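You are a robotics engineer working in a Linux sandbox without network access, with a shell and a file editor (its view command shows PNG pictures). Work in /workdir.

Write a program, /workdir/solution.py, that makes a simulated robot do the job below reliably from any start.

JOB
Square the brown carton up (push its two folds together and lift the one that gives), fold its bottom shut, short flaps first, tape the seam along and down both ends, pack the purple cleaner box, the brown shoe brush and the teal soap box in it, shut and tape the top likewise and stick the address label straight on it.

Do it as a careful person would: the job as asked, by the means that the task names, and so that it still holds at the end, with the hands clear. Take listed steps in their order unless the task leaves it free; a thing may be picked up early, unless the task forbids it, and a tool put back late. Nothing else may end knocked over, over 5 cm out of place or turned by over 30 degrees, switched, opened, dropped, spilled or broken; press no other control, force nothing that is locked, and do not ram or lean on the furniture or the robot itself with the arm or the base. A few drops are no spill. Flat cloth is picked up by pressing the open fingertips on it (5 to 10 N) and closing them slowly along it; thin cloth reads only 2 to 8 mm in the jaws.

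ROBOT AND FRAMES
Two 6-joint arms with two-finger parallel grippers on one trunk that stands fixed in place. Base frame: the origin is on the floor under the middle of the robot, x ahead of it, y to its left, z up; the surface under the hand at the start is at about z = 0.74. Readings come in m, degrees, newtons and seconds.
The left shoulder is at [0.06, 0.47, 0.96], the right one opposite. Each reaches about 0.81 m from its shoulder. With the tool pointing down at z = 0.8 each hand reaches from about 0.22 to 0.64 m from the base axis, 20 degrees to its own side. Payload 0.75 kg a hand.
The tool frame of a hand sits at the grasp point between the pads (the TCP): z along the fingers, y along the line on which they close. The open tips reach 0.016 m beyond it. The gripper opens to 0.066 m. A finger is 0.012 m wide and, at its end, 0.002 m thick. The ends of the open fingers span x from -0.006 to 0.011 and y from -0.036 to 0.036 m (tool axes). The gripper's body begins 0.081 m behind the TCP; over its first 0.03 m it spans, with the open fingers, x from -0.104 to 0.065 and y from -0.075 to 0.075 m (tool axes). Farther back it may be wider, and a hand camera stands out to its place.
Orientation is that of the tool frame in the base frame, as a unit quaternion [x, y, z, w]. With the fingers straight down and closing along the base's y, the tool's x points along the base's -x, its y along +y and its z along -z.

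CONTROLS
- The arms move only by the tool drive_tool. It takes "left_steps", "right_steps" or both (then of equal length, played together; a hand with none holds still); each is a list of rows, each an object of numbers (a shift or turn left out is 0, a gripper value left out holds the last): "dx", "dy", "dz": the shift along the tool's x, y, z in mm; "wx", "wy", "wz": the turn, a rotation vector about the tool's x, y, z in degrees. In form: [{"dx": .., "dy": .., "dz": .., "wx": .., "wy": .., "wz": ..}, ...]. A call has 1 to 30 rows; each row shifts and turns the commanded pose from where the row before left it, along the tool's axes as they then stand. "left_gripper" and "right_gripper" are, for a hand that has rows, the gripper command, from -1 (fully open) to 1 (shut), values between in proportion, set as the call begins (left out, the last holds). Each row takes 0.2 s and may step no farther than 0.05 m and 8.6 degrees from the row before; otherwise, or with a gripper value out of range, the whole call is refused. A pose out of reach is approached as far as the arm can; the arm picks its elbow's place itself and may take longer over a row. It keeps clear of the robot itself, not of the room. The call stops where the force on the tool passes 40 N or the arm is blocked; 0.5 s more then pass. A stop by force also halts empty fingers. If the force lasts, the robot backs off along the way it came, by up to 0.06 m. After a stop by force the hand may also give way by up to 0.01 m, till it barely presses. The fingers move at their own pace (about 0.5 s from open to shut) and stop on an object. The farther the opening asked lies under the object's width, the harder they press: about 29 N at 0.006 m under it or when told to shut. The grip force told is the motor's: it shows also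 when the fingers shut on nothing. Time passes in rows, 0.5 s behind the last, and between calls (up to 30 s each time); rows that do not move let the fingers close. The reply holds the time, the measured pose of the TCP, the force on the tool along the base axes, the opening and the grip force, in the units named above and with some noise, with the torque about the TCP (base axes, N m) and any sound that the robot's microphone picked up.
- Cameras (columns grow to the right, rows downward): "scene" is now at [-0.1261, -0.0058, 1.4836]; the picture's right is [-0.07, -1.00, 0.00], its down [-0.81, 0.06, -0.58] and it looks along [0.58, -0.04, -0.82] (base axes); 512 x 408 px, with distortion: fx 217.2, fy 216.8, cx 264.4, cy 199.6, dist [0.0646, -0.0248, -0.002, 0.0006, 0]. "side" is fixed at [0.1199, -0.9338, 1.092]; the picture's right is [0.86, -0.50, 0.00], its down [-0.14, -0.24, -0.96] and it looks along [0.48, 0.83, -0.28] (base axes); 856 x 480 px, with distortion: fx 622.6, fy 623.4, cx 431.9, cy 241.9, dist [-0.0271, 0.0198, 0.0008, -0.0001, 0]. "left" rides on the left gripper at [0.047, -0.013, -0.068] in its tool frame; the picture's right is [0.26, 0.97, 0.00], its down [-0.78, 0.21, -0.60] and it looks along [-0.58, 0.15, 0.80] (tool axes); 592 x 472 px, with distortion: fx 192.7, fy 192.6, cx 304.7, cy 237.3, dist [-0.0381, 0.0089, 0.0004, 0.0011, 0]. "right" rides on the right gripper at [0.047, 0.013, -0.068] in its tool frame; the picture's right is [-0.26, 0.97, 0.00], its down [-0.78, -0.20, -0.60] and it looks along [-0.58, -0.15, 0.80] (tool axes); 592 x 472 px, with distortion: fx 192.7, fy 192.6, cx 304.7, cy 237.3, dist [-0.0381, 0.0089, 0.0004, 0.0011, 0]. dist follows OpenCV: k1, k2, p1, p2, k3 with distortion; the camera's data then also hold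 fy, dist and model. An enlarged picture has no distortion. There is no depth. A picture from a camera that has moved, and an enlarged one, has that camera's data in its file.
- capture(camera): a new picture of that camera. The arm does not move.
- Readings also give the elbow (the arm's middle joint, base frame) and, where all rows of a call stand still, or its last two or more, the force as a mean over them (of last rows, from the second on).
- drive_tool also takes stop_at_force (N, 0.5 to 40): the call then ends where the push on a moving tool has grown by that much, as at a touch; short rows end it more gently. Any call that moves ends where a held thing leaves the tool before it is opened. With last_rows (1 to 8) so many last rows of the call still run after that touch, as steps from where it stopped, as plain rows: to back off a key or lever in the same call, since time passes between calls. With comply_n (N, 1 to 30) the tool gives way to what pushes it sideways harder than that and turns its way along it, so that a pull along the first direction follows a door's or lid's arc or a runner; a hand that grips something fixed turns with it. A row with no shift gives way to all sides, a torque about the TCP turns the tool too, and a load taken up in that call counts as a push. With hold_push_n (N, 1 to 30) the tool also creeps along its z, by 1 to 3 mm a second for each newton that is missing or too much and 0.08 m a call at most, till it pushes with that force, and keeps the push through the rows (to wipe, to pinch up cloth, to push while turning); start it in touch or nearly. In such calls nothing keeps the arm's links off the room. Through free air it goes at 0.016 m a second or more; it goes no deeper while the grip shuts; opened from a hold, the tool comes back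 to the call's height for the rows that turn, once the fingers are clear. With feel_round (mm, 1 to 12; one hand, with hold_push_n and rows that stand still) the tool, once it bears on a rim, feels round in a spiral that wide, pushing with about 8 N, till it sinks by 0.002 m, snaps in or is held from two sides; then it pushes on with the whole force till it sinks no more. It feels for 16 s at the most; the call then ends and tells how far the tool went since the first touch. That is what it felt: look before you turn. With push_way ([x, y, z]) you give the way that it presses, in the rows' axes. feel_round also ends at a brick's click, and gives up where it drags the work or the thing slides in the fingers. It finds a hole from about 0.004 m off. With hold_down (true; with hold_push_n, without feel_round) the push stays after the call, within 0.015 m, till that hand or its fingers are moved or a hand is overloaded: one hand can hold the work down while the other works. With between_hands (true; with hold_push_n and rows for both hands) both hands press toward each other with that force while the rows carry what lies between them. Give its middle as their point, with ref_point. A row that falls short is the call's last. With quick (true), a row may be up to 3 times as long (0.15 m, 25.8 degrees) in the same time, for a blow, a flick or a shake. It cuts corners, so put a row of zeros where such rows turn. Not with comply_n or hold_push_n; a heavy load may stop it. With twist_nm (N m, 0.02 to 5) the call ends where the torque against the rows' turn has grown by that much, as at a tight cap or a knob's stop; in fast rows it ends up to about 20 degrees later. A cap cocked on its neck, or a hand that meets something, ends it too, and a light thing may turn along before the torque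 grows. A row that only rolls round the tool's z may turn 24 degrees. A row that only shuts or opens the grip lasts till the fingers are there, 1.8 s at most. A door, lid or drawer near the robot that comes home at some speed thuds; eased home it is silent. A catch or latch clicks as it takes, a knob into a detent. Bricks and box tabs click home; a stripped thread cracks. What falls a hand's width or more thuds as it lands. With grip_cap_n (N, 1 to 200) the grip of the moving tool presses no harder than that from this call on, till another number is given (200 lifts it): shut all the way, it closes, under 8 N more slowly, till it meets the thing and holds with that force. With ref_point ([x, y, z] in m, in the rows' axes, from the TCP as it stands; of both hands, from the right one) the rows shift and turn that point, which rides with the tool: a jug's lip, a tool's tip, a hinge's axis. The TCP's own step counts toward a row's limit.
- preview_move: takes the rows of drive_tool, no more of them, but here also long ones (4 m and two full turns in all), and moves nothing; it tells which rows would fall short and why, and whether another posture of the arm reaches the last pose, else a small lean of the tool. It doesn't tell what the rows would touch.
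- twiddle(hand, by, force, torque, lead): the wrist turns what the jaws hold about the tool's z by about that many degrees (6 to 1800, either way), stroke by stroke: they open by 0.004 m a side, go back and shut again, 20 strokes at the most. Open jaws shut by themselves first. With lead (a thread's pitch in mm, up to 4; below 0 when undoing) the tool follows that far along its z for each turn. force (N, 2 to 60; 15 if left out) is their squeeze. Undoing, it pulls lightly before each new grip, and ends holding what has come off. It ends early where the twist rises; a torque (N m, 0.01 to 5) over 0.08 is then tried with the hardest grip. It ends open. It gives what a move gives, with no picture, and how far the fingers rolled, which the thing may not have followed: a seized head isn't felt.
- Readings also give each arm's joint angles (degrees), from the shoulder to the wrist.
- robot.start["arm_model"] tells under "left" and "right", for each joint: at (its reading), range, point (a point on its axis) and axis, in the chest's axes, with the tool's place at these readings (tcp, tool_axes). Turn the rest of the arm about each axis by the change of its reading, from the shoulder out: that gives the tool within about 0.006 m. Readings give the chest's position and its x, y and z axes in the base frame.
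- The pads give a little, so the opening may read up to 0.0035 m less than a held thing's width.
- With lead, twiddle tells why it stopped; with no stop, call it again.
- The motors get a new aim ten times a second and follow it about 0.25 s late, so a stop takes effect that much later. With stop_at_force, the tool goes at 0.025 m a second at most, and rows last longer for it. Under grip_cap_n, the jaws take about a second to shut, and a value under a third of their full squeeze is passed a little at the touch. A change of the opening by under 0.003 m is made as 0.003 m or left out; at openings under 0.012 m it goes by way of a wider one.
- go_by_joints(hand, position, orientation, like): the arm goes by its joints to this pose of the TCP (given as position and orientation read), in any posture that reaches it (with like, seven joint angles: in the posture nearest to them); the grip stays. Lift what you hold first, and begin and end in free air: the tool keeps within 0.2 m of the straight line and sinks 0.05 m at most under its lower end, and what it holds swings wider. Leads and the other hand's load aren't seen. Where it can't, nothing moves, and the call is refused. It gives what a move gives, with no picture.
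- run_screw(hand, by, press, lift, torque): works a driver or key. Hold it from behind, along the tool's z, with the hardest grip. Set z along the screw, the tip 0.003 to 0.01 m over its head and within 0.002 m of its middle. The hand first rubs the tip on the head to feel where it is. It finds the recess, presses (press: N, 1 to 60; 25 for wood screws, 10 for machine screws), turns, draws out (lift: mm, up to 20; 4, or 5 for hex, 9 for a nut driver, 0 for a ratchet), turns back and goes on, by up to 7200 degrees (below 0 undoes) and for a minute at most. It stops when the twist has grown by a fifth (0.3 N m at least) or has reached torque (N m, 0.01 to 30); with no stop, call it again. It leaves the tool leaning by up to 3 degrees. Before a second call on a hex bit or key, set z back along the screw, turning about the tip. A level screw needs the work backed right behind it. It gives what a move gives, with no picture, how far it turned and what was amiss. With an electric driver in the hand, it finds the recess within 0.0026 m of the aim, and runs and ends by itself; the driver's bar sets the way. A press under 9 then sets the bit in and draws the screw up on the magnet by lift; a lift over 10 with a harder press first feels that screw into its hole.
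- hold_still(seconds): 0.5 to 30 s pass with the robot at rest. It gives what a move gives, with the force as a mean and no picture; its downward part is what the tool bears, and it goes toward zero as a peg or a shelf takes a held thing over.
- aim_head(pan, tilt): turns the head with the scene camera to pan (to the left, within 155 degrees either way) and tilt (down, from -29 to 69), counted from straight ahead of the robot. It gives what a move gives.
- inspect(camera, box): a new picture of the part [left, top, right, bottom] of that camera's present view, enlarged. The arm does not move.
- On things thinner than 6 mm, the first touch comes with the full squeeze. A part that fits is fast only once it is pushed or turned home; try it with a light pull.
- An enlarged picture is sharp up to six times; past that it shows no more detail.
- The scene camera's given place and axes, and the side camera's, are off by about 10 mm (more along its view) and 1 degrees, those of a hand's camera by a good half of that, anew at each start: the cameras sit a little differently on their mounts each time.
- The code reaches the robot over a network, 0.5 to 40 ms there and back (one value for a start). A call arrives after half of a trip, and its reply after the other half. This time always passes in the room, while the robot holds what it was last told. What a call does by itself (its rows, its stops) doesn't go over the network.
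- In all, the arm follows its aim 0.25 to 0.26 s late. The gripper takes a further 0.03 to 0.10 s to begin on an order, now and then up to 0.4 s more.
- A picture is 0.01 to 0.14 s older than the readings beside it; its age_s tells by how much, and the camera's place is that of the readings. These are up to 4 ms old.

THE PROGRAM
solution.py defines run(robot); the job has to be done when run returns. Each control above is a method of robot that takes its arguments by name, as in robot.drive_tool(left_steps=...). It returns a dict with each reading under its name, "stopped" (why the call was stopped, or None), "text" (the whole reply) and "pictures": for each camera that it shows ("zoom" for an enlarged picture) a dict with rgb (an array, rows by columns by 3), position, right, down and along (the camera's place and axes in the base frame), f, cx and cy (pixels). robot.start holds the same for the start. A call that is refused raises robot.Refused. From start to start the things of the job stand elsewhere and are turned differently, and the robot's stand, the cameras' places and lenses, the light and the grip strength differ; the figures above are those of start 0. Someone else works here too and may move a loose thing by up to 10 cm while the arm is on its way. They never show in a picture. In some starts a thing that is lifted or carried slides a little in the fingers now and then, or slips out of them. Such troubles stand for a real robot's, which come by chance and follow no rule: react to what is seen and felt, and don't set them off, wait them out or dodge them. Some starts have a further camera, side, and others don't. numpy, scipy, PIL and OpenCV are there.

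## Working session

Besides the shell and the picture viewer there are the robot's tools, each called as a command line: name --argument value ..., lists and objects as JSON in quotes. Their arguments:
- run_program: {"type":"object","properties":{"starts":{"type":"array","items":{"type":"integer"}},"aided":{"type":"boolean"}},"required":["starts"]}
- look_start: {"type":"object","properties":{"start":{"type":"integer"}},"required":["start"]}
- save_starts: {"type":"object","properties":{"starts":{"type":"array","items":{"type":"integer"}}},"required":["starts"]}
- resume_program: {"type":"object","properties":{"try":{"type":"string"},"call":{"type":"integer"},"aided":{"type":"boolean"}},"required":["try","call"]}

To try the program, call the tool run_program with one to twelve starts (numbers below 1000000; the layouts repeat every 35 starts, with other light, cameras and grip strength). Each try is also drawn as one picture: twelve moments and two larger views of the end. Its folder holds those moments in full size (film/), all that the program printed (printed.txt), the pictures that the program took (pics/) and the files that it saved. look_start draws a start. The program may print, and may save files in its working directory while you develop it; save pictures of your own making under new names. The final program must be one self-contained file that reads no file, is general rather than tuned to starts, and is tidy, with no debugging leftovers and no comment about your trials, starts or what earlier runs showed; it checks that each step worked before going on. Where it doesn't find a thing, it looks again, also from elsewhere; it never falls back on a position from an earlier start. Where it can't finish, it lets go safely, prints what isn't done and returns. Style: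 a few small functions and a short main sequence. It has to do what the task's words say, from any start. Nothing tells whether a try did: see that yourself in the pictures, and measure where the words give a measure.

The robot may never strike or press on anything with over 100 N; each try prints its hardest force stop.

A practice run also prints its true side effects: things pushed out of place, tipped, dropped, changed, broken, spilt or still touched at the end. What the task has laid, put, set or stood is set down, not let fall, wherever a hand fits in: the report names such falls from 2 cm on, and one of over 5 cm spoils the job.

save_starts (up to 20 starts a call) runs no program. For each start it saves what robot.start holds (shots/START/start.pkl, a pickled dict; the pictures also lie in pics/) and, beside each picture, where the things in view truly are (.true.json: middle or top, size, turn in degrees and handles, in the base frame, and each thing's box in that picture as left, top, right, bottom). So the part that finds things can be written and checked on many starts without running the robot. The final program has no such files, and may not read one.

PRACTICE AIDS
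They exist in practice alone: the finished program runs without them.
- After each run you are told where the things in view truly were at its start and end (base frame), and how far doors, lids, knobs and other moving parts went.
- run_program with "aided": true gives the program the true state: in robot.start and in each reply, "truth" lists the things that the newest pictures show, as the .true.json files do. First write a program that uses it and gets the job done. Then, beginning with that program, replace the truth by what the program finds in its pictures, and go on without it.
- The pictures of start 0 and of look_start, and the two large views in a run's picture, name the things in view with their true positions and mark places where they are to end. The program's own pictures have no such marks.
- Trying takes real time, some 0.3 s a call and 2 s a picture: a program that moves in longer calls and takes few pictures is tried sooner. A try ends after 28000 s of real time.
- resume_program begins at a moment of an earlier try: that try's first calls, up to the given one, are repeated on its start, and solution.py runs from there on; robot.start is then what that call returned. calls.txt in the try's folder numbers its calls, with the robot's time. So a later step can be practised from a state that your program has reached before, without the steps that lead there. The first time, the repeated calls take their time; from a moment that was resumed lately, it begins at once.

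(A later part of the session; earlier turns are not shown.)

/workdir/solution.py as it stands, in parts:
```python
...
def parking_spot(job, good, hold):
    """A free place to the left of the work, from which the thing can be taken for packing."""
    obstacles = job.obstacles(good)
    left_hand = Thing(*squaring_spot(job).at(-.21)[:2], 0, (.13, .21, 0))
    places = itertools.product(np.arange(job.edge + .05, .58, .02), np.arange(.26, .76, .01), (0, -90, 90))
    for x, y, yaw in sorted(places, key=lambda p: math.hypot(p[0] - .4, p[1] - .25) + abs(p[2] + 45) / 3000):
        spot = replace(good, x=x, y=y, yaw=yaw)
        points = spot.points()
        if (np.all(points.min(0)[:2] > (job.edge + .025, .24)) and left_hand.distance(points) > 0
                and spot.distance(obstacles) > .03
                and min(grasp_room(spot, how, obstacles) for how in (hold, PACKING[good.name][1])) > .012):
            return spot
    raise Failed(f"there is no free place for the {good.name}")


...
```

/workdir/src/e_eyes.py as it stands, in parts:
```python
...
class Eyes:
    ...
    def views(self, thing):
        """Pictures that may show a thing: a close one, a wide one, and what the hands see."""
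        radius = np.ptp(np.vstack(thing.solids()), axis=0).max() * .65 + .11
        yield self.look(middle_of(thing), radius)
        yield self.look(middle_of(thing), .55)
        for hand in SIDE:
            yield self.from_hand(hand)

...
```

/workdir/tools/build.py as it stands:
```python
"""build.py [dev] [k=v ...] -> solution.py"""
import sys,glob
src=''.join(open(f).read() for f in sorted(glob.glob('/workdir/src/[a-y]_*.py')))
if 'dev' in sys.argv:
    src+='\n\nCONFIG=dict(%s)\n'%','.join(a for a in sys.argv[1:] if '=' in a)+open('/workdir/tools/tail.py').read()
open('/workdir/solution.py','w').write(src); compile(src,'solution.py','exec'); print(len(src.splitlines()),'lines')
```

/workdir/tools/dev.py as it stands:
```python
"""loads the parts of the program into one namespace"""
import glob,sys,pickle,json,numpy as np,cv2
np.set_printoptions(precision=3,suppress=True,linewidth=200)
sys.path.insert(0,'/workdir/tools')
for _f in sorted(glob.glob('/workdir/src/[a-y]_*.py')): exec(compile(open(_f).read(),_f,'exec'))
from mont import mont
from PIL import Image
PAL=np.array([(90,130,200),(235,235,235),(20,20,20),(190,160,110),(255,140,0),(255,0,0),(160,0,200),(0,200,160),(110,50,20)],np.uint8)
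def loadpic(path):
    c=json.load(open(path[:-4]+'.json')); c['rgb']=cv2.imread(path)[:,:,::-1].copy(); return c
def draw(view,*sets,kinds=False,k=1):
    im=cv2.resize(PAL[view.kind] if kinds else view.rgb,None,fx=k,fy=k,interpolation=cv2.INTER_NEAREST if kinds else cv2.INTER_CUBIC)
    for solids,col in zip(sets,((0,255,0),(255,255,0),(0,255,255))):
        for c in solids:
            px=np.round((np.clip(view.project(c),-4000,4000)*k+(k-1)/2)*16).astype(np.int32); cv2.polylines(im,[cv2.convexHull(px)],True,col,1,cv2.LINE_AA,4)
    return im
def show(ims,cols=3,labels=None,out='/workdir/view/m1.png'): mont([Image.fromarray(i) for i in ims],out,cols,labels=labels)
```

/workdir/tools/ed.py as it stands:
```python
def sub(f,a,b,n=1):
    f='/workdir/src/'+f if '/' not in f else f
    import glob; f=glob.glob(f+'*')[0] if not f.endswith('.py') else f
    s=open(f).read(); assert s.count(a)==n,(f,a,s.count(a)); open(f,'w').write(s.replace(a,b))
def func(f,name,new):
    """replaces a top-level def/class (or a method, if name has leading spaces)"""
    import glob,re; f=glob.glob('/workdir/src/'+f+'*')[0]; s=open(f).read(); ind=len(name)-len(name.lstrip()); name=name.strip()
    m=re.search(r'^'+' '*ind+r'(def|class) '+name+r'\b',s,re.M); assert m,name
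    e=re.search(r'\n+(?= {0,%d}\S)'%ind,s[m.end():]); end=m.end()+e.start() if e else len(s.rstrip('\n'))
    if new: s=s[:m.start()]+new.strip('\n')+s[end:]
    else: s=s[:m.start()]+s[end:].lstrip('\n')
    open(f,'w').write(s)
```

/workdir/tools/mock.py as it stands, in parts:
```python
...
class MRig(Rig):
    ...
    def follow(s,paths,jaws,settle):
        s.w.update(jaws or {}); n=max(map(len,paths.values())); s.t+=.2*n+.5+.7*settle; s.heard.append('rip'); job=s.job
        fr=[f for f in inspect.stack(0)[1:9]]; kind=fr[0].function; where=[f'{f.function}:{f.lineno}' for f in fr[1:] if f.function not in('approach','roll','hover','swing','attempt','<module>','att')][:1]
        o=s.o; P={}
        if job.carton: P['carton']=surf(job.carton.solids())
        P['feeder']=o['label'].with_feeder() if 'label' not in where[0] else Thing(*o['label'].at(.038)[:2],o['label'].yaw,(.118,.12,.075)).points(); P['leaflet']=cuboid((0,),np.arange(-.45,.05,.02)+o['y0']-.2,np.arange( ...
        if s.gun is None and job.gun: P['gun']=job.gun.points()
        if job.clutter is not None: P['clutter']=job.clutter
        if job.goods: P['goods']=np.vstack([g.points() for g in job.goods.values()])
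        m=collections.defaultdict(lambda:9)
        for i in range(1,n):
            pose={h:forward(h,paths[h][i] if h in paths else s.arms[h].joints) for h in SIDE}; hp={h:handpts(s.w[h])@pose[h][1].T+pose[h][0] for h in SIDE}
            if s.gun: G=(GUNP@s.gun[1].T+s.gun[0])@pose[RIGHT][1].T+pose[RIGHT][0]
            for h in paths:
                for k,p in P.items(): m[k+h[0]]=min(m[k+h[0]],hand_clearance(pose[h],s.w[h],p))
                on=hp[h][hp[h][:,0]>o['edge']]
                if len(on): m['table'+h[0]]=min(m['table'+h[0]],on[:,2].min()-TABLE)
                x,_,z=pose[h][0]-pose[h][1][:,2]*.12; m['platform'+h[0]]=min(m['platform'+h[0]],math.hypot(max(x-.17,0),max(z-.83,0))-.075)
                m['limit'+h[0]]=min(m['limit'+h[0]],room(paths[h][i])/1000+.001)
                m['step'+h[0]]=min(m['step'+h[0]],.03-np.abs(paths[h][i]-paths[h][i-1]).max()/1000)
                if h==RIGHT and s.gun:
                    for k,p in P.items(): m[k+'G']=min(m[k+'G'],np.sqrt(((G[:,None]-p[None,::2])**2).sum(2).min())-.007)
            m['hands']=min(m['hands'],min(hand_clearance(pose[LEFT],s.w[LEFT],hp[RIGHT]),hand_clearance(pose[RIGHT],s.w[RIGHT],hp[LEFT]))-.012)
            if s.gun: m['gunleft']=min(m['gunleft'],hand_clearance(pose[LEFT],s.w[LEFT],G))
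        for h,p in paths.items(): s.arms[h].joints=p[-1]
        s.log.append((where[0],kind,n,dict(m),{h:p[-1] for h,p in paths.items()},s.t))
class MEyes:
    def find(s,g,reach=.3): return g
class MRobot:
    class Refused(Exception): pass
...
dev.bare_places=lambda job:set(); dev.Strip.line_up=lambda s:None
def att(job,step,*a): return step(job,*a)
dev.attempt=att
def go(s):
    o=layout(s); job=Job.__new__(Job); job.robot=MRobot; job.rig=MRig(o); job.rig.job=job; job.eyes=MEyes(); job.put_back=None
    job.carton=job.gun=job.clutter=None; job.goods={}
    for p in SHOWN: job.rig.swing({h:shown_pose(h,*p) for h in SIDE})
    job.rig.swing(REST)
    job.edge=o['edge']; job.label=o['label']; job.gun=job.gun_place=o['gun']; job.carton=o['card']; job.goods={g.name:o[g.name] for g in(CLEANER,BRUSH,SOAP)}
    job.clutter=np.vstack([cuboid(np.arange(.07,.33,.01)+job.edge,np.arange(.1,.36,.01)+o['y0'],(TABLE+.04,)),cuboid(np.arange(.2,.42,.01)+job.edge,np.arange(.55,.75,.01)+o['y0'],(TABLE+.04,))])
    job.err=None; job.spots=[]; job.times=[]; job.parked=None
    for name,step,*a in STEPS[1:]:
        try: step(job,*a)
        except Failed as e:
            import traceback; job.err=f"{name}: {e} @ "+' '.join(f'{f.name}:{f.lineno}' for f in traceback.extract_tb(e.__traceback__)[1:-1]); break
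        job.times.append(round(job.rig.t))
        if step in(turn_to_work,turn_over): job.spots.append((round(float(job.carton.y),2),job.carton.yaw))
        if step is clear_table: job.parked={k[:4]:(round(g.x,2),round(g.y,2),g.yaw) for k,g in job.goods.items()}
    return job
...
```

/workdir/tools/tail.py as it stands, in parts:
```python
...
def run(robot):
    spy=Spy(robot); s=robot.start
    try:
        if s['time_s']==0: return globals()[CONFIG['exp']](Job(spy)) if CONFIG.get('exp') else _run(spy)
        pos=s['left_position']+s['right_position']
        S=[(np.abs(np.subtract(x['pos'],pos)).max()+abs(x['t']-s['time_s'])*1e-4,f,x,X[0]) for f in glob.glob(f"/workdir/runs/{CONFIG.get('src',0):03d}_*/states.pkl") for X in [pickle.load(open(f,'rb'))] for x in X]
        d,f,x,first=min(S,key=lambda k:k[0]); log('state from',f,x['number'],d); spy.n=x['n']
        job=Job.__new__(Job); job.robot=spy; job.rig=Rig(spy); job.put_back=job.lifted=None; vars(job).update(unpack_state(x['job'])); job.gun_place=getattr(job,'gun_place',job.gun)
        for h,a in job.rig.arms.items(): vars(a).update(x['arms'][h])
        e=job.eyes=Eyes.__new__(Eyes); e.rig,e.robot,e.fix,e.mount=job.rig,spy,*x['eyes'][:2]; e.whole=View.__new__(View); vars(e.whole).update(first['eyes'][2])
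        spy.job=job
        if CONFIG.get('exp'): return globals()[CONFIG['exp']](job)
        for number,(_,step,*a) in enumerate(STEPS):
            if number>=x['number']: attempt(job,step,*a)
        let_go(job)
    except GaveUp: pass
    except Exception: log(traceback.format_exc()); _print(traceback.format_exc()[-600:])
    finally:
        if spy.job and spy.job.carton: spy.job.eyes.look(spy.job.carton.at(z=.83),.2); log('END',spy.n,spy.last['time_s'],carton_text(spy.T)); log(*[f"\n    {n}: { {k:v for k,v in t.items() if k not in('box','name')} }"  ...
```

```bash
cd /workdir/tools; python - <<'E'
s=open('mock.py').read()
s=s.replace("s.heard.append('rip')","s.heard+=['rip','rip','snap']").replace("job.put_back=None\n","job.put_back=job.lifted=None\n")
s=s.replace("    def find(s,g,reach=.3): return g","    def find(s,g,reach=.3): return g\n    def views(s,g): yield None")
s=s.replace("def att(job","dev.shows_inside=lambda j,g:True; dev.fitted=lambda v,t:t; dev.agreement=lambda v,t:0\ndef att(job")
s=s.replace("'approach','roll'","'approach','carry_to','roll'")
open('mock.py','w').write(s)
E
time python mock.py "range(35)" 2>&1 | sed 's/np.float64//g' | cut -c1-170
```

```text
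0 0.23 sq -0.11 [(-0.09, (-20.0)), (-0.09, (-24.0))] 644 
1 0.23 sq 0.03 [(-0.09, (-20.0)), (-0.05, (-20.0))] 636 
2 0.23 sq -0.07 [(-0.07, (-12.0)), (-0.09, (-16.0))] 658 drawn
3 0.23 sq -0.11 [(-0.09, (-20.0)), (-0.07, (-20.0))] 645 
4 0.23 sq -0.11 [(-0.09, (-20.0)), (-0.07, (-20.0))] 649 
5 0.23000000000000004 sq 0.03 [(-0.07, (-20.0)), (-0.01, (-20.0))] 642 
6 0.33 sq -0.11 [] clear the work place: there is no free place for the soap box @ clear_table:129 att:69 park:119 drawn
7 0.23000000000000004 sq -0.02 [(-0.09, (-20.0)), (-0.05, (-20.0))] 657 drawn
8 0.23 sq -0.05 [(-0.09, (-20.0)), (-0.05, (-20.0))] 635 
9 0.23 sq -0.11 [(-0.09, (-20.0)), (-0.07, (-20.0))] 640 
10 0.23 sq -0.11 [(-0.07, (-20.0)), (-0.05, (-16.0))] 660 drawn
11 0.23 sq 0.02 [(-0.09, (-20.0)), (-0.03, (-20.0))] 631 
12 0.28 sq -0.09 [(-0.07, (-16.0)), (-0.05, (-12.0))] 652 drawn
13 0.23 sq -0.05 [(-0.09, (-20.0)), (-0.05, (-20.0))] 649 
14 0.23 sq -0.11 [(-0.09, (-20.0)), (-0.07, (-20.0))] 647 
15 0.23 sq 0.01 [(-0.09, (-20.0)), (-0.05, (-20.0))] 639 
16 0.23 sq -0.11 [(-0.09, (-20.0)), (-0.07, (-20.0))] 642 
17 0.23 sq -0.08 [(-0.09, (-16.0)), (-0.07, (-16.0))] 646 
18 0.23 sq -0.02 [(-0.09, (-16.0)), (-0.05, (-16.0))] 638 
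19 0.23000000000000004 sq -0.11 [(-0.09, (-20.0)), (-0.07, (-16.0))] 651 
20 0.23 sq -0.11 [(-0.09, (-20.0)), (-0.07, (-20.0))] 648 
21 0.23 sq -0.06 [(-0.05, (-20.0)), (-0.05, (-16.0))] 653 
22 0.23 sq -0.11 [(-0.09, (-20.0)), (-0.09, (-20.0))] 643 
23 0.23 sq -0.11 [(-0.09, (-20.0)), (-0.03, (-20.0))] 651 
24 0.28 sq -0.06 [(-0.07, (-16.0)), (-0.05, (-12.0))] 640 
25 0.23 sq -0.11 [(-0.07, (-20.0)), (-0.05, (-16.0))] 648 
26 0.28 sq -0.05 [(-0.07, (-16.0)), (-0.05, (-12.0))] 640 
27 0.23 sq 0.01 [(-0.09, (-20.0)), (-0.03, (-20.0))] 650 drawn
28 0.28 sq -0.11 [(-0.09, (-20.0)), (-0.05, (-20.0))] 642 
29 0.28 sq -0.09 [(-0.09, (-16.0)), (-0.07, (-16.0))] 656 drawn
30 0.23 sq -0.11 [(-0.09, (-20.0)), (-0.07, (-20.0))] 659 drawn
31 0.28 sq -0.11 [(-0.09, (-20.0)), (-0.05, (-20.0))] 645 
32 0.28 sq -0.11 [(-0.09, (-20.0)), (-0.05, (-20.0))] 645 
33 0.23 sq -0.11 [(-0.07, (-20.0)), (-0.05, (-16.0))] 658 drawn
34 0.23 sq -0.11 [(-0.09, (-20.0)), (-0.09, (-24.0))] 648 
touch:24 move tablel 34 [(0, -1), (1, -1), (2, -1)]
touch:24 move tabler 34 [(0, -1), (1, -1), (2, -1)]
hold_shut:90 move stepr 11 [(0, 1), (34, 1), (5, 2)]
lay_label:57 move hands 34 [(0, 2), (1, 2), (2, 2)]
touch:24 move goodsl 9 [(2, 0), (6, 0), (7, 0)]
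take_gun:33 move leafletG 4 [(2, -5), (2, -5), (17, -2)]
lay_gun_down:47 move leafletG 2 [(2, 1), (2, 1)]
take_good:59 move feederl 2 [(23, 3), (20, 4)]
take_label:22 move clutterl 1 [(21, 2)]
take_label:23 move clutterl 1 [(21, 2)]
set_down:69 move limitl 1 [(29, 4)]
take_good:62 move stepl 1 [(29, -1)]
real	1m59.669s
user	3m29.364s
sys	0m0.220s
```

```bash
cd /workdir/tools; cat > e1.py <<'E'
from ed import *
sub('h_','''    for x, y, yaw in sorted(places, key=lambda p: math.hypot(p[0] - .4, p[1] - .25) + abs(p[2] + 45) / 3000):
''','''    places = sorted(places, key=lambda p: math.hypot(p[0] - .4, p[1] - .25) + abs(p[2] + 45) / 3000)
    for margin, (x, y, yaw) in itertools.product((.013, .007, .001), places):
''')
sub('h_','PACKING[good.name][1])) > .012)','PACKING[good.name][1])) > margin)')
E
PYTHONPATH=. python e1.py && time python mock.py "[6]" | head -2 | cut -c1-250; python build.py dev tries=3 'snap="far_end near_end tack"'
```

```text
6 0.33 sq -0.11 [(-0.07, np.float64(-20.0)), (-0.01, np.float64(-20.0))] 656 drawn
[113, 164, 184, 204, 219, 335, 356, 379, 403, 427, 453, 469, 603, 624, 642, 656] {'clea': (np.float64(0.44), np.float64(0.6), 0), 'shoe': (np.float64(0.42), np.float64(0.69), 0), 'soap': (np.float64(0.56), np.float64(0.65), -90)}
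2035 lines
real	0m7.025s
user	0m7.134s
sys	0m0.055s
```

run_program --starts '[0,3,5,6,7,8,9,10,11,12,14,15]' --aided true

```text
start 0: the program ran to its end; ended at 452 s after 323 calls; force stops 1, the hardest at 40 N; side effects: none; picture: runs/084_start0/film.png
truly, at the start (base frame, m): brown carton middle [0.517, -0.204, 0.742], turned -77.0 degrees; purple cleaner box middle [0.281, -0.059, 0.761], turned -85.0 degrees; brown carton inside top [0.478, -0.213, 0.818], turned -77.0 degrees; brown shoe brush middle [0.365, 0.099, 0.756], turned -15.0 degrees; teal soap box middle [0.4, -0.028, 0.754], turned -51.0 degrees; address label middle [0.6, 0.016, 0.815], turned -89.0 degrees; brown carton back bottom flap middle [0.469, -0.369, 0.751], turned to 0.0 degrees (shut 90.0, open 0.0); brown carton right bottom flap middle [0.481, -0.403, 0.744], turned to -0.0 degrees (shut 90.0, open 0.0); brown carton back wall middle [0.551, -0.35, 0.751], turned to 178.0 degrees (shut 90.0, open 0.0); brown carton front bottom flap middle [0.435, -0.223, 0.742], turned to 0.0 degrees (shut 90.0, open 0.0); brown carton right wall middle [0.559, -0.385, 0.744], turned to 2.0 degrees (shut 90.0, open 0.0); brown carton left bottom flap middle [0.431, -0.188, 0.748], turned to 0.0 degrees (shut 90.0, open 0.0); brown carton left wall middle [0.509, -0.17, 0.748], turned to 2.0 degrees (shut 90.0, open 0.0); brown carton back top flap middle [0.632, -0.331, 0.751], turned to 0.0 degrees (shut 90.0, open 0.0); brown carton right top flap middle [0.636, -0.366, 0.744], turned to -0.0 degrees (shut 90.0, open 0.0); red tape gun middle [0.474, -0.584, 0.769], turned 11.0 degrees
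truly, at the end (base frame, m): brown carton middle [0.318, -0.154, 0.861], turned -19.0 degrees; purple cleaner box middle [0.401, 0.535, 0.761], turned 1.0 degrees; brown carton inside top [0.343, -0.081, 0.901], turned -19.0 degrees; brown shoe brush middle [0.56, 0.539, 0.756], turned 1.0 degrees; teal soap box middle [0.276, 0.583, 0.754], turned -89.0 degrees; address label middle [0.6, 0.016, 0.815], turned -89.0 degrees; brown carton front bottom flap middle [0.328, -0.125, 0.93], turned to 53.2 degrees (shut 90.0, open 0.0); brown carton right bottom flap middle [0.416, -0.105, 0.9], turned to 95.4 degrees (shut 90.0, open 0.0); folded teal t-shirt middle [0.428, 0.363, 0.771], turned -89.0 degrees; brown carton left bottom flap middle [0.276, -0.059, 0.9], turned to 95.2 degrees (shut 90.0, open 0.0); brown carton front top flap middle [0.318, -0.154, 0.778], turned to -0.4 degrees (shut 90.0, open 0.0); folded teal t-shirt middle [0.431, 0.367, 0.75], turned -91.0 degrees; brown carton right wall middle [0.452, -0.119, 0.861], turned to 87.4 degrees (shut 90.0, open 0.0); brown carton back bottom flap middle [0.365, -0.04, 0.93], turned to 53.4 degrees (shut 90.0, open 0.0); brown carton back wall middle [0.375, -0.011, 0.861], turned to 92.6 degrees (shut 90.0, open 0.0); brown carton left wall middle [0.241, -0.045, 0.861], turned to 87.4 degrees (shut 90.0, open 0.0)
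truly, parts that move: brown carton back bottom flap turns from 90 (shut) to 0 (open) degrees: 0 at the start, -1.5 to 90.5 on the way, 53.4 at the end; brown carton right bottom flap turns from 90 (shut) to 0 (open) degrees: -0 at the start, -8.1 to 158.5 on the way, 95.4 at the end; brown carton back wall turns from 90 (shut) to 0 (open) degrees: 178 at the start, 45 to 178 on the way, 92.6 at the end; brown carton front bottom flap turns from 90 (shut) to 0 (open) degrees: 0 at the start, -1.4 to 90.6 on the way, 53.2 at the end; brown carton right wall turns from 90 (shut) to 0 (open) degrees: 2 at the start, 2 to 135 on the way, 87.4 at the end; brown carton left bottom flap turns from 90 (shut) to 0 (open) degrees: 0 at the start, -8.6 to 158.4 on the way, 95.2 at the end; brown carton left wall turns from 90 (shut) to 0 (open) degrees: 2 at the start, 2 to 135 on the way, 87.4 at the end; brown carton back top flap turns from 90 (shut) to 0 (open) degrees: 0 at the start, -1.5 to 11.9 on the way, 1.2 at the end
park: stopped in row 7 (left hand): the force on the tool passed its limit at 40 N (the re
seal_bottom: stopped in row 4 (right hand): the held thing left the tool; the commanded po
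seal_bottom: the tape gun is not to be seen
seal_bottom: the tape gun is not to be seen
Not done: shut and tape the bottom; turn it over; open the top; pack the cleaner box; pack

start 3: the program ran to its end; ended at 803 s after 567 calls; force stops 0; side effects: none; picture: runs/084_start3/film.png
truly, at the start (base frame, m): brown carton middle [0.418, -0.168, 0.742], turned -69.0 degrees; purple cleaner box middle [0.286, 0.036, 0.761], turned -91.0 degrees; brown carton inside top [0.381, -0.182, 0.818], turned -69.0 degrees; brown shoe brush middle [0.378, 0.028, 0.756], turned -91.0 degrees; teal soap box middle [0.455, 0.03, 0.754], turned -2.0 degrees; address label middle [0.546, 0.045, 0.815], turned -80.0 degrees; brown carton back bottom flap middle [0.393, -0.338, 0.751], turned to 0.0 degrees (shut 90.0, open 0.0); brown carton back wall middle [0.471, -0.308, 0.751], turned to 178.0 degrees (shut 90.0, open 0.0); brown carton right bottom flap middle [0.409, -0.369, 0.744], turned to -0.0 degrees (shut 90.0, open 0.0); brown carton right wall middle [0.484, -0.341, 0.744], turned to 2.0 degrees (shut 90.0, open 0.0); label feeder middle [0.583, 0.051, 0.777], turned -80.0 degrees; brown carton back top flap middle [0.55, -0.278, 0.751], turned to 0.0 degrees (shut 90.0, open 0.0); brown carton front bottom flap middle [0.339, -0.198, 0.742], turned to 0.0 degrees (shut 90.0, open 0.0); brown carton left wall middle [0.405, -0.135, 0.748], turned to 2.0 degrees (shut 90.0, open 0.0); brown carton right top flap middle [0.558, -0.312, 0.744], turned to -0.0 degrees (shut 90.0, open 0.0); brown carton left top flap middle [0.48, -0.106, 0.748], turned to 0.0 degrees (shut 90.0, open 0.0)
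truly, at the end (base frame, m): brown carton middle [0.343, -0.151, 0.787], turned 168.0 degrees; purple cleaner box middle [0.352, -0.129, 0.769], turned -12.0 degrees; brown carton inside top [0.359, -0.075, 0.751], turned 168.0 degrees; brown shoe brush middle [0.315, -0.052, 0.767], turned -13.0 degrees; teal soap box middle [0.418, -0.074, 0.764], turned -12.0 degrees; address label middle [0.352, -0.114, 0.837], turned -100.0 degrees; folded teal t-shirt middle [0.428, 0.363, 0.771], turned -89.0 degrees; brown carton front top flap middle [0.351, -0.116, 0.834], turned to 90.2 degrees (shut 90.0, open 0.0); folded teal t-shirt middle [0.431, 0.367, 0.75], turned -91.0 degrees; brown carton right top flap middle [0.285, -0.062, 0.832], turned to 89.9 degrees (shut 90.0, open 0.0); brown carton left top flap middle [0.429, -0.093, 0.832], turned to 89.9 degrees (shut 90.0, open 0.0); red tape gun middle [0.443, -0.535, 0.769], turned 4.0 degrees; brown carton back wall middle [0.371, 0.0, 0.793], turned to 91.1 degrees (shut 90.0, open 0.0); brown carton back top flap middle [0.363, -0.039, 0.837], turned to 90.2 degrees (shut 90.0, open 0.0); brown carton front bottom flap middle [0.351, -0.112, 0.742], turned to 87.9 degrees (shut 90.0, open 0.0); brown carton right wall middle [0.248, -0.053, 0.79], turned to 88.9 degrees (shut 90.0, open 0.0)
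truly, parts that move: brown carton back bottom flap turns from 90 (shut) to 0 (open) degrees: 0 at the start, -1 to 90.6 on the way, 88.8 at the end; brown carton back wall turns from 90 (shut) to 0 (open) degrees: 178 at the start, 45 to 178 on the way, 91.1 at the end; brown carton right bottom flap turns from 90 (shut) to 0 (open) degrees: -0 at the start, -9.1 to 159 on the way, 89.6 at the end; brown carton right wall turns from 90 (shut) to 0 (open) degrees: 2 at the start, 2 to 135 on the way, 88.9 at the end; brown carton back top flap turns from 90 (shut) to 0 (open) degrees: 0 at the start, -98.9 to 90.3 on the way, 90.2 at the end; brown carton front bottom flap turns from 90 (shut) to 0 (open) degrees: 0 at the start, -0.9 to 90.7 on the way, 87.9 at the end; brown carton left wall turns from 90 (shut) to 0 (open) degrees: 2 at the start, 2 to 135 on the way, 88.9 at the end; brown carton right top flap turns from 90 (shut) to 0 (open) degrees: -0 at the start, -0 to 120.6 on the way, 89.9 at the end
pack: the jaws did not close on the thing

start 5: the program ran to its end; ended at 797 s after 586 calls; force stops 0; side effects: none; picture: runs/084_start5/film.png
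truly, at the start (base frame, m): brown carton middle [0.474, -0.001, 0.742], turned -88.0 degrees; purple cleaner box middle [0.288, 0.168, 0.761], turned -93.0 degrees; brown carton inside top [0.434, -0.002, 0.818], turned -88.0 degrees; brown shoe brush middle [0.436, 0.203, 0.756], turned -80.0 degrees; teal soap box middle [0.297, 0.042, 0.754], turned -168.0 degrees; address label middle [0.595, 0.175, 0.815], turned -94.0 degrees; brown carton front bottom flap middle [0.39, -0.003, 0.742], turned to 0.0 degrees (shut 90.0, open 0.0); brown carton back bottom flap middle [0.394, -0.153, 0.751], turned to 0.0 degrees (shut 90.0, open 0.0); brown carton left bottom flap middle [0.393, 0.032, 0.748], turned to 0.0 degrees (shut 90.0, open 0.0); brown carton left wall middle [0.473, 0.034, 0.748], turned to 2.0 degrees (shut 90.0, open 0.0); brown carton back wall middle [0.478, -0.151, 0.751], turned to 178.0 degrees (shut 90.0, open 0.0); label feeder middle [0.633, 0.172, 0.777], turned -94.0 degrees; brown carton left top flap middle [0.553, 0.036, 0.748], turned to 0.0 degrees (shut 90.0, open 0.0); brown carton front top flap middle [0.557, 0.001, 0.742], turned to 0.0 degrees (shut 90.0, open 0.0); brown carton back top flap middle [0.561, -0.149, 0.751], turned to 0.0 degrees (shut 90.0, open 0.0); folded teal t-shirt middle [0.428, 0.513, 0.771], turned -89.0 degrees
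truly, at the end (base frame, m): brown carton middle [0.333, -0.117, 0.787], turned 167.0 degrees; purple cleaner box middle [0.338, -0.089, 0.768], turned -17.0 degrees; brown carton inside top [0.35, -0.042, 0.748], turned 167.0 degrees; brown shoe brush middle [0.306, -0.013, 0.764], turned -15.0 degrees; teal soap box middle [0.407, -0.04, 0.761], turned 167.0 degrees; address label middle [0.345, -0.078, 0.836], turned -101.0 degrees; red tape gun middle [0.425, -0.364, 0.769], turned -6.0 degrees; brown carton front top flap middle [0.341, -0.08, 0.833], turned to 90.1 degrees (shut 90.0, open 0.0); yellow knob middle [0.313, -0.582, 0.75], turned 90.0 degrees; brown carton back top flap middle [0.355, -0.004, 0.833], turned to 89.9 degrees (shut 90.0, open 0.0); brown carton back wall middle [0.364, 0.033, 0.787], turned to 91.1 degrees (shut 90.0, open 0.0); brown carton right top flap middle [0.277, -0.025, 0.829], turned to 89.7 degrees (shut 90.0, open 0.0); folded teal t-shirt middle [0.428, 0.513, 0.771], turned -89.0 degrees; brown carton left top flap middle [0.42, -0.059, 0.829], turned to 89.7 degrees (shut 90.0, open 0.0); red toe brush middle [0.404, -0.635, 0.786], turned -90.0 degrees; brown carton right wall middle [0.239, -0.017, 0.787], turned to 88.9 degrees (shut 90.0, open 0.0)
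truly, parts that move: brown carton front bottom flap turns from 90 (shut) to 0 (open) degrees: 0 at the start, -1.5 to 90.5 on the way, 90 at the end; brown carton back bottom flap turns from 90 (shut) to 0 (open) degrees: 0 at the start, -1.5 to 90.5 on the way, 90 at the end; brown carton left bottom flap turns from 90 (shut) to 0 (open) degrees: 0 at the start, -5.5 to 158.7 on the way, 89.7 at the end; brown carton left wall turns from 90 (shut) to 0 (open) degrees: 2 at the start, 2 to 135 on the way, 88.9 at the end; brown carton back wall turns from 90 (shut) to 0 (open) degrees: 178 at the start, 45 to 178 on the way, 91.1 at the end; brown carton left top flap turns from 90 (shut) to 0 (open) degrees: 0 at the start, 0 to 120.5 on the way, 89.7 at the end; brown carton front top flap turns from 90 (shut) to 0 (open) degrees: 0 at the start, -88.1 to 90.3 on the way, 90.1 at the end; brown carton back top flap turns from 90 (shut) to 0 (open) degrees: 0 at the start, -84.5 to 90.3 on the way, 89.9 at the end

start 6: the program ran to its end; ended at 492 s after 385 calls; force stops 8, the hardest at 40 N; side effects: pk carton left is still touched; picture: runs/084_start6/film.png
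truly, at the start (base frame, m): brown carton middle [0.504, -0.121, 0.742], turned -90.0 degrees; purple cleaner box middle [0.422, 0.077, 0.761], turned 90.0 degrees; brown carton inside top [0.464, -0.121, 0.818], turned -90.0 degrees; brown shoe brush middle [0.489, 0.113, 0.756], turned -91.0 degrees; teal soap box middle [0.555, 0.101, 0.754], turned -94.0 degrees; address label middle [0.619, 0.082, 0.815], turned -90.0 degrees; brown carton back bottom flap middle [0.419, -0.271, 0.751], turned to 0.0 degrees (shut 90.0, open 0.0); brown carton front bottom flap middle [0.42, -0.121, 0.742], turned to 0.0 degrees (shut 90.0, open 0.0); brown carton left bottom flap middle [0.424, -0.086, 0.748], turned to 0.0 degrees (shut 90.0, open 0.0); brown carton right bottom flap middle [0.423, -0.306, 0.744], turned to -0.0 degrees (shut 90.0, open 0.0); brown carton back wall middle [0.503, -0.271, 0.751], turned to 178.0 degrees (shut 90.0, open 0.0); brown carton left wall middle [0.504, -0.086, 0.748], turned to 2.0 degrees (shut 90.0, open 0.0); brown carton right wall middle [0.503, -0.306, 0.744], turned to 2.0 degrees (shut 90.0, open 0.0); brown carton back top flap middle [0.587, -0.272, 0.751], turned to 0.0 degrees (shut 90.0, open 0.0); brown carton front top flap middle [0.588, -0.122, 0.742], turned to 0.0 degrees (shut 90.0, open 0.0); brown carton left top flap middle [0.584, -0.087, 0.748], turned to 0.0 degrees (shut 90.0, open 0.0)
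truly, at the end (base frame, m): brown carton middle [0.294, -0.008, 0.854], turned 3.0 degrees; purple cleaner box middle [0.448, 0.59, 0.761], turned -179.0 degrees; brown carton inside top [0.28, 0.069, 0.891], turned 3.0 degrees; brown shoe brush middle [0.425, 0.26, 0.756], turned 1.0 degrees; teal soap box middle [0.388, 0.682, 0.754], turned -90.0 degrees; address label middle [0.619, 0.082, 0.815], turned -90.0 degrees; brown carton back bottom flap middle [0.276, 0.108, 0.895], turned to 90.6 degrees (shut 90.0, open 0.0); brown carton back wall middle [0.287, 0.146, 0.851], turned to 89.8 degrees (shut 90.0, open 0.0); brown carton right bottom flap middle [0.351, 0.072, 0.909], turned to 96.1 degrees (shut 90.0, open 0.0); brown carton left bottom flap middle [0.209, 0.066, 0.868], turned to 96.3 degrees (shut 90.0, open 0.0); brown carton right wall middle [0.398, 0.074, 0.883], turned to 90.2 degrees (shut 90.0, open 0.0); brown carton front bottom flap middle [0.28, 0.031, 0.897], turned to 90.6 degrees (shut 90.0, open 0.0); brown carton back top flap middle [0.31, 0.14, 0.771], turned to 7.9 degrees (shut 90.0, open 0.0); brown carton left wall middle [0.183, 0.064, 0.822], turned to 90.2 degrees (shut 90.0, open 0.0); brown carton right top flap middle [0.419, 0.074, 0.806], turned to 1.3 degrees (shut 90.0, open 0.0); brown carton left top flap middle [0.205, 0.064, 0.745], turned to 1.2 degrees (shut 90.0, open 0.0)
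truly, parts that move: brown carton back bottom flap turns from 90 (shut) to 0 (open) degrees: 0 at the start, -1.3 to 91.1 on the way, 90.6 at the end; brown carton front bottom flap turns from 90 (shut) to 0 (open) degrees: 0 at the start, -0.4 to 91 on the way, 90.6 at the end; brown carton left bottom flap turns from 90 (shut) to 0 (open) degrees: 0 at the start, -7.7 to 159.1 on the way, 96.3 at the end; brown carton right bottom flap turns from 90 (shut) to 0 (open) degrees: -0 at the start, -7.7 to 159.1 on the way, 96.1 at the end; brown carton back wall turns from 90 (shut) to 0 (open) degrees: 178 at the start, 45 to 178 on the way, 89.8 at the end; brown carton left wall turns from 90 (shut) to 0 (open) degrees: 2 at the start, 2 to 135 on the way, 90.2 at the end; brown carton right wall turns from 90 (shut) to 0 (open) degrees: 2 at the start, 2 to 135 on the way, 90.2 at the end; brown carton back top flap turns from 90 (shut) to 0 (open) degrees: 0 at the start, -1 to 18.7 on the way, 7.9 at the end
park: the jaws did not close on the thing
stand_up: a pose is out of reach
seal_bottom: stopped in row 4 (right hand): the force on the tool passed its limit at 40 N
While letting go: stopped in row 4 (right hand): the force on the tool passed its limit at
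While letting go: stopped in row 4 (right hand): the force on the tool passed its limit at
While letting go: stopped in row 4 (right hand): the force on the tool passed its limit at
seal_bottom: the tape gun is not to be seen
seal_bottom: the tape gun is not to be seen
Not done: shut and tape the bottom; turn it over; open the top; pack the cleaner box; pack

start 7: the program ran to its end; ended at 773 s after 550 calls; force stops 0; side effects: none; picture: runs/084_start7/film.png
truly, at the start (base frame, m): brown carton middle [0.427, -0.095, 0.742], turned -79.0 degrees; purple cleaner box middle [0.294, 0.14, 0.761], turned -81.0 degrees; brown carton inside top [0.389, -0.103, 0.818], turned -79.0 degrees; brown shoe brush middle [0.407, 0.169, 0.756], turned -98.0 degrees; teal soap box middle [0.482, 0.084, 0.754], turned -77.0 degrees; address label middle [0.567, 0.118, 0.815], turned -86.0 degrees; brown carton left bottom flap middle [0.342, -0.077, 0.748], turned to 0.0 degrees (shut 90.0, open 0.0); brown carton front bottom flap middle [0.345, -0.112, 0.742], turned to 0.0 degrees (shut 90.0, open 0.0); brown carton left wall middle [0.42, -0.061, 0.748], turned to 2.0 degrees (shut 90.0, open 0.0); brown carton back bottom flap middle [0.374, -0.259, 0.751], turned to 0.0 degrees (shut 90.0, open 0.0); brown carton left top flap middle [0.499, -0.045, 0.748], turned to 0.0 degrees (shut 90.0, open 0.0); brown carton back wall middle [0.457, -0.242, 0.751], turned to 178.0 degrees (shut 90.0, open 0.0); brown carton front top flap middle [0.51, -0.079, 0.742], turned to 0.0 degrees (shut 90.0, open 0.0); brown carton back top flap middle [0.539, -0.226, 0.751], turned to 0.0 degrees (shut 90.0, open 0.0); label feeder middle [0.605, 0.121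, 0.777], turned -86.0 degrees; red tape gun middle [0.422, -0.428, 0.769], turned 11.0 degrees
truly, at the end (base frame, m): brown carton middle [0.343, -0.14, 0.787], turned 172.0 degrees; purple cleaner box middle [0.344, -0.108, 0.768], turned -10.0 degrees; brown carton inside top [0.354, -0.064, 0.748], turned 172.0 degrees; brown shoe brush middle [0.299, -0.039, 0.764], turned -10.0 degrees; teal soap box middle [0.408, -0.056, 0.761], turned -9.0 degrees; address label middle [0.343, -0.101, 0.836], turned -97.0 degrees; red tape gun middle [0.413, -0.421, 0.769], turned 18.0 degrees; brown carton front top flap middle [0.348, -0.102, 0.833], turned to 90.0 degrees (shut 90.0, open 0.0); folded teal t-shirt middle [0.428, 0.463, 0.771], turned -89.0 degrees; brown carton right top flap middle [0.279, -0.053, 0.829], turned to 89.7 degrees (shut 90.0, open 0.0); folded teal t-shirt middle [0.431, 0.467, 0.75], turned -91.0 degrees; brown carton back wall middle [0.361, 0.013, 0.787], turned to 91.0 degrees (shut 90.0, open 0.0); brown carton back top flap middle [0.356, -0.025, 0.833], turned to 89.9 degrees (shut 90.0, open 0.0); brown carton left top flap middle [0.425, -0.074, 0.829], turned to 89.7 degrees (shut 90.0, open 0.0); yellow knob middle [0.313, -0.632, 0.75], turned 90.0 degrees; brown carton front bottom flap middle [0.348, -0.102, 0.742], turned to 90.0 degrees (shut 90.0, open 0.0)
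truly, parts that move: brown carton left bottom flap turns from 90 (shut) to 0 (open) degrees: 0 at the start, -9.6 to 158.5 on the way, 89.7 at the end; brown carton front bottom flap turns from 90 (shut) to 0 (open) degrees: 0 at the start, -1.5 to 90.5 on the way, 90 at the end; brown carton left wall turns from 90 (shut) to 0 (open) degrees: 2 at the start, 2 to 135 on the way, 89 at the end; brown carton back bottom flap turns from 90 (shut) to 0 (open) degrees: 0 at the start, -1.5 to 90.6 on the way, 90 at the end; brown carton left top flap turns from 90 (shut) to 0 (open) degrees: 0 at the start, 0 to 120.4 on the way, 89.7 at the end; brown carton back wall turns from 90 (shut) to 0 (open) degrees: 178 at the start, 45 to 178 on the way, 91 at the end; brown carton front top flap turns from 90 (shut) to 0 (open) degrees: 0 at the start, -85.9 to 90.3 on the way, 90 at the end; brown carton back top flap turns from 90 (shut) to 0 (open) degrees: 0 at the start, -79.6 to 90.3 on the way, 89.9 at the end

start 8: the program ran to its end; ended at 794 s after 678 calls; force stops 0; side effects: none; picture: runs/084_start8/film.png
truly, at the start (base frame, m): brown carton middle [0.456, -0.091, 0.742], turned -116.0 degrees; purple cleaner box middle [0.308, 0.15, 0.761], turned -91.0 degrees; brown carton inside top [0.421, -0.074, 0.818], turned -116.0 degrees; brown shoe brush middle [0.376, 0.128, 0.756], turned -94.0 degrees; teal soap box middle [0.45, 0.195, 0.754], turned -84.0 degrees; address label middle [0.552, 0.175, 0.815], turned -75.0 degrees; brown carton back bottom flap middle [0.314, -0.188, 0.751], turned to 0.0 degrees (shut 90.0, open 0.0); brown carton right bottom flap middle [0.302, -0.222, 0.744], turned to -0.0 degrees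 (shut 90.0, open 0.0); brown carton front bottom flap middle [0.381, -0.054, 0.742], turned to 0.0 degrees (shut 90.0, open 0.0); brown carton left bottom flap middle [0.4, -0.024, 0.748], turned to 0.0 degrees (shut 90.0, open 0.0); brown carton back wall middle [0.39, -0.226, 0.751], turned to 178.0 degrees (shut 90.0, open 0.0); brown carton left wall middle [0.472, -0.06, 0.748], turned to 2.0 degrees (shut 90.0, open 0.0); label feeder middle [0.589, 0.184, 0.777], turned -75.0 degrees; brown carton back top flap middle [0.465, -0.263, 0.751], turned to 0.0 degrees (shut 90.0, open 0.0); brown carton front top flap middle [0.531, -0.129, 0.742], turned to 0.0 degrees (shut 90.0, open 0.0); brown carton left top flap middle [0.544, -0.096, 0.748], turned to 0.0 degrees (shut 90.0, open 0.0)
truly, at the end (base frame, m): brown carton middle [0.324, -0.187, 0.861], turned -22.0 degrees; purple cleaner box middle [0.402, 0.297, 0.761], turned 0.0 degrees; brown carton inside top [0.353, -0.116, 0.901], turned -22.0 degrees; brown shoe brush middle [0.542, 0.322, 0.756], turned -90.0 degrees; teal soap box middle [0.309, 0.684, 0.754], turned -91.0 degrees; address label middle [0.552, 0.175, 0.815], turned -75.0 degrees; brown carton front bottom flap middle [0.338, -0.152, 0.907], turned to 90.6 degrees (shut 90.0, open 0.0); brown carton right bottom flap middle [0.422, -0.144, 0.895], turned to 102.6 degrees (shut 90.0, open 0.0); brown carton left bottom flap middle [0.284, -0.088, 0.895], turned to 101.6 degrees (shut 90.0, open 0.0); brown carton front top flap middle [0.324, -0.187, 0.778], turned to 0.3 degrees (shut 90.0, open 0.0); brown carton right wall middle [0.457, -0.157, 0.861], turned to 89.8 degrees (shut 90.0, open 0.0); brown carton back bottom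 flap middle [0.367, -0.08, 0.906], turned to 91.1 degrees (shut 90.0, open 0.0); brown carton left wall middle [0.249, -0.074, 0.861], turned to 89.8 degrees (shut 90.0, open 0.0); red tape gun middle [0.486, -0.406, 0.769], turned 18.0 degrees; yellow knob middle [0.313, -0.582, 0.75], turned 90.0 degrees; brown carton back wall middle [0.382, -0.045, 0.861], turned to 90.2 degrees (shut 90.0, open 0.0)
truly, parts that move: brown carton back bottom flap turns from 90 (shut) to 0 (open) degrees: 0 at the start, -1.9 to 91.1 on the way, 91.1 at the end; brown carton right bottom flap turns from 90 (shut) to 0 (open) degrees: -0 at the start, -8.1 to 158.1 on the way, 102.6 at the end; brown carton front bottom flap turns from 90 (shut) to 0 (open) degrees: 0 at the start, -0.8 to 91.1 on the way, 90.6 at the end; brown carton left bottom flap turns from 90 (shut) to 0 (open) degrees: 0 at the start, -9.7 to 158.6 on the way, 101.6 at the end; brown carton back wall turns from 90 (shut) to 0 (open) degrees: 178 at the start, 45 to 178 on the way, 90.2 at the end; brown carton left wall turns from 90 (shut) to 0 (open) degrees: 2 at the start, 2 to 135 on the way, 89.8 at the end; brown carton back top flap turns from 90 (shut) to 0 (open) degrees: 0 at the start, -0.6 to 16.2 on the way, 5.4 at the end; brown carton front top flap turns from 90 (shut) to 0 (open) degrees: 0 at the start, -6.9 to 2.3 on the way, 0.3 at the end
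seal_bottom: the tape does not take
seal_bottom: no tape on the far end
seal_bottom: the tape does not take
Not done: shut and tape the bottom; turn it over; open the top; pack the cleaner box; pack

start 9: the program ran to its end; ended at 758 s after 534 calls; force stops 0; side effects: none; picture: runs/084_start9/film.png
truly, at the start (base frame, m): brown carton middle [0.383, -0.148, 0.742], turned -82.0 degrees; purple cleaner box middle [0.284, 0.102, 0.761], turned -88.0 degrees; brown carton inside top [0.344, -0.154, 0.818], turned -82.0 degrees; brown shoe brush middle [0.355, 0.051, 0.756], turned -84.0 degrees; teal soap box middle [0.456, 0.088, 0.754], turned -87.0 degrees; address label middle [0.54, 0.04, 0.815], turned -74.0 degrees; brown carton back wall middle [0.405, -0.297, 0.751], turned to 178.0 degrees (shut 90.0, open 0.0); brown carton back bottom flap middle [0.322, -0.309, 0.751], turned to 0.0 degrees (shut 90.0, open 0.0); brown carton front bottom flap middle [0.3, -0.16, 0.742], turned to 0.0 degrees (shut 90.0, open 0.0); brown carton left bottom flap middle [0.299, -0.125, 0.748], turned to 0.0 degrees (shut 90.0, open 0.0); brown carton left wall middle [0.378, -0.114, 0.748], turned to 2.0 degrees (shut 90.0, open 0.0); brown carton back top flap middle [0.488, -0.285, 0.751], turned to 0.0 degrees (shut 90.0, open 0.0); brown carton front top flap middle [0.466, -0.136, 0.742], turned to 0.0 degrees (shut 90.0, open 0.0); brown carton left top flap middle [0.457, -0.102, 0.748], turned to 0.0 degrees (shut 90.0, open 0.0); red tape gun middle [0.446, -0.52, 0.769], turned 14.0 degrees; label feeder middle [0.576, 0.05, 0.777], turned -74.0 degrees
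truly, at the end (base frame, m): brown carton middle [0.33, -0.133, 0.787], turned 164.0 degrees; purple cleaner box middle [0.34, -0.103, 0.768], turned 165.0 degrees; brown carton inside top [0.351, -0.06, 0.748], turned 164.0 degrees; brown shoe brush middle [0.311, -0.029, 0.764], turned -17.0 degrees; teal soap box middle [0.406, -0.055, 0.761], turned -13.0 degrees; address label middle [0.337, -0.095, 0.835], turned -104.0 degrees; folded teal t-shirt middle [0.428, 0.413, 0.771], turned -89.0 degrees; brown carton front top flap middle [0.34, -0.097, 0.833], turned to 90.1 degrees (shut 90.0, open 0.0); folded teal t-shirt middle [0.431, 0.417, 0.75], turned -91.0 degrees; red tape gun middle [0.444, -0.521, 0.769], turned 15.0 degrees; brown carton left top flap middle [0.42, -0.08, 0.829], turned to 89.8 degrees (shut 90.0, open 0.0); brown carton back top flap middle [0.359, -0.022, 0.833], turned to 90.1 degrees (shut 90.0, open 0.0); brown carton right top flap middle [0.279, -0.038, 0.829], turned to 89.8 degrees (shut 90.0, open 0.0); brown carton back wall middle [0.37, 0.015, 0.787], turned to 91.2 degrees (shut 90.0, open 0.0); brown carton front bottom flap middle [0.34, -0.097, 0.742], turned to 90.0 degrees (shut 90.0, open 0.0); brown carton right wall middle [0.242, -0.028, 0.787], turned to 88.8 degrees (shut 90.0, open 0.0)
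truly, parts that move: brown carton back wall turns from 90 (shut) to 0 (open) degrees: 178 at the start, 45 to 178 on the way, 91.2 at the end; brown carton back bottom flap turns from 90 (shut) to 0 (open) degrees: 0 at the start, -1.3 to 90.6 on the way, 90 at the end; brown carton front bottom flap turns from 90 (shut) to 0 (open) degrees: 0 at the start, -0.2 to 90.6 on the way, 90 at the end; brown carton left bottom flap turns from 90 (shut) to 0 (open) degrees: 0 at the start, -9.6 to 159 on the way, 89.7 at the end; brown carton left wall turns from 90 (shut) to 0 (open) degrees: 2 at the start, 2 to 135 on the way, 88.8 at the end; brown carton back top flap turns from 90 (shut) to 0 (open) degrees: 0 at the start, -84.9 to 90.3 on the way, 90.1 at the end; brown carton front top flap turns from 90 (shut) to 0 (open) degrees: 0 at the start, -85.4 to 90.3 on the way, 90.1 at the end; brown carton left top flap turns from 90 (shut) to 0 (open) degrees: 0 at the start, 0 to 115.9 on the way, 89.8 at the end

start 10: the program ran to its end; ended at 769 s after 531 calls; force stops 0; side effects: none; picture: runs/084_start10/film.png
truly, at the start (base frame, m): purple cleaner box middle [0.315, 0.173, 0.761], turned -95.0 degrees; brown carton inside top [0.398, -0.145, 0.818], turned -90.0 degrees; brown shoe brush middle [0.436, 0.168, 0.756], turned 1.0 degrees; teal soap box middle [0.453, 0.07, 0.754], turned -95.0 degrees; address label middle [0.536, 0.08, 0.815], turned -90.0 degrees; brown carton back bottom flap middle [0.354, -0.295, 0.751], turned to 0.0 degrees (shut 90.0, open 0.0); brown carton front bottom flap middle [0.354, -0.145, 0.742], turned to 0.0 degrees (shut 90.0, open 0.0); brown carton left bottom flap middle [0.358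, -0.11, 0.748], turned to 0.0 degrees (shut 90.0, open 0.0); brown carton back wall middle [0.438, -0.295, 0.751], turned to 178.0 degrees (shut 90.0, open 0.0); brown carton left wall middle [0.438, -0.11, 0.748], turned to 2.0 degrees (shut 90.0, open 0.0); brown carton back top flap middle [0.522, -0.295, 0.751], turned to 0.0 degrees (shut 90.0, open 0.0); brown carton front top flap middle [0.522, -0.145, 0.742], turned to 0.0 degrees (shut 90.0, open 0.0); brown carton left top flap middle [0.518, -0.11, 0.748], turned to 0.0 degrees (shut 90.0, open 0.0); label feeder middle [0.574, 0.08, 0.777], turned -90.0 degrees; red tape gun middle [0.447, -0.526, 0.769], turned 10.0 degrees
truly, at the end (base frame, m): brown carton middle [0.335, -0.095, 0.787], turned 168.0 degrees; purple cleaner box middle [0.34, -0.064, 0.768], turned -10.0 degrees; brown carton inside top [0.35, -0.02, 0.748], turned 168.0 degrees; brown shoe brush middle [0.306, 0.007, 0.764], turned -12.0 degrees; teal soap box middle [0.411, -0.014, 0.761], turned -13.0 degrees; address label middle [0.341, -0.058, 0.835], turned -99.0 degrees; folded teal t-shirt middle [0.428, 0.413, 0.771], turned -89.0 degrees; brown carton back top flap middle [0.355, 0.019, 0.833], turned to 90.1 degrees (shut 90.0, open 0.0); brown carton back wall middle [0.363, 0.056, 0.787], turned to 91.2 degrees (shut 90.0, open 0.0); folded teal t-shirt middle [0.431, 0.417, 0.75], turned -91.0 degrees; brown carton right top flap middle [0.277, -0.003, 0.829], turned to 89.8 degrees (shut 90.0, open 0.0); red tape gun middle [0.442, -0.523, 0.769], turned 9.0 degrees; brown carton front top flap middle [0.342, -0.057, 0.833], turned to 90.1 degrees (shut 90.0, open 0.0); brown carton right wall middle [0.239, 0.004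, 0.787], turned to 88.8 degrees (shut 90.0, open 0.0); brown carton back bottom flap middle [0.355, 0.019, 0.742], turned to 90.0 degrees (shut 90.0, open 0.0); brown carton left top flap middle [0.421, -0.035, 0.829], turned to 89.8 degrees (shut 90.0, open 0.0)
truly, parts that move: brown carton back bottom flap turns from 90 (shut) to 0 (open) degrees: 0 at the start, -1.5 to 90.5 on the way, 90 at the end; brown carton front bottom flap turns from 90 (shut) to 0 (open) degrees: 0 at the start, -1.4 to 90.5 on the way, 90 at the end; brown carton left bottom flap turns from 90 (shut) to 0 (open) degrees: 0 at the start, -7.8 to 158.5 on the way, 89.7 at the end; brown carton back wall turns from 90 (shut) to 0 (open) degrees: 178 at the start, 45 to 178 on the way, 91.2 at the end; brown carton left wall turns from 90 (shut) to 0 (open) degrees: 2 at the start, 2 to 135 on the way, 88.8 at the end; brown carton back top flap turns from 90 (shut) to 0 (open) degrees: 0 at the start, -84.3 to 90.3 on the way, 90.1 at the end; brown carton front top flap turns from 90 (shut) to 0 (open) degrees: 0 at the start, -87.8 to 90.3 on the way, 90.1 at the end; brown carton left top flap turns from 90 (shut) to 0 (open) degrees: 0 at the start, 0 to 120.4 on the way, 89.8 at the end

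start 11: the program ran to its end; ended at 212 s after 174 calls; force stops 3, the hardest at 42 N; side effects: none; picture: runs/084_start11/film.png
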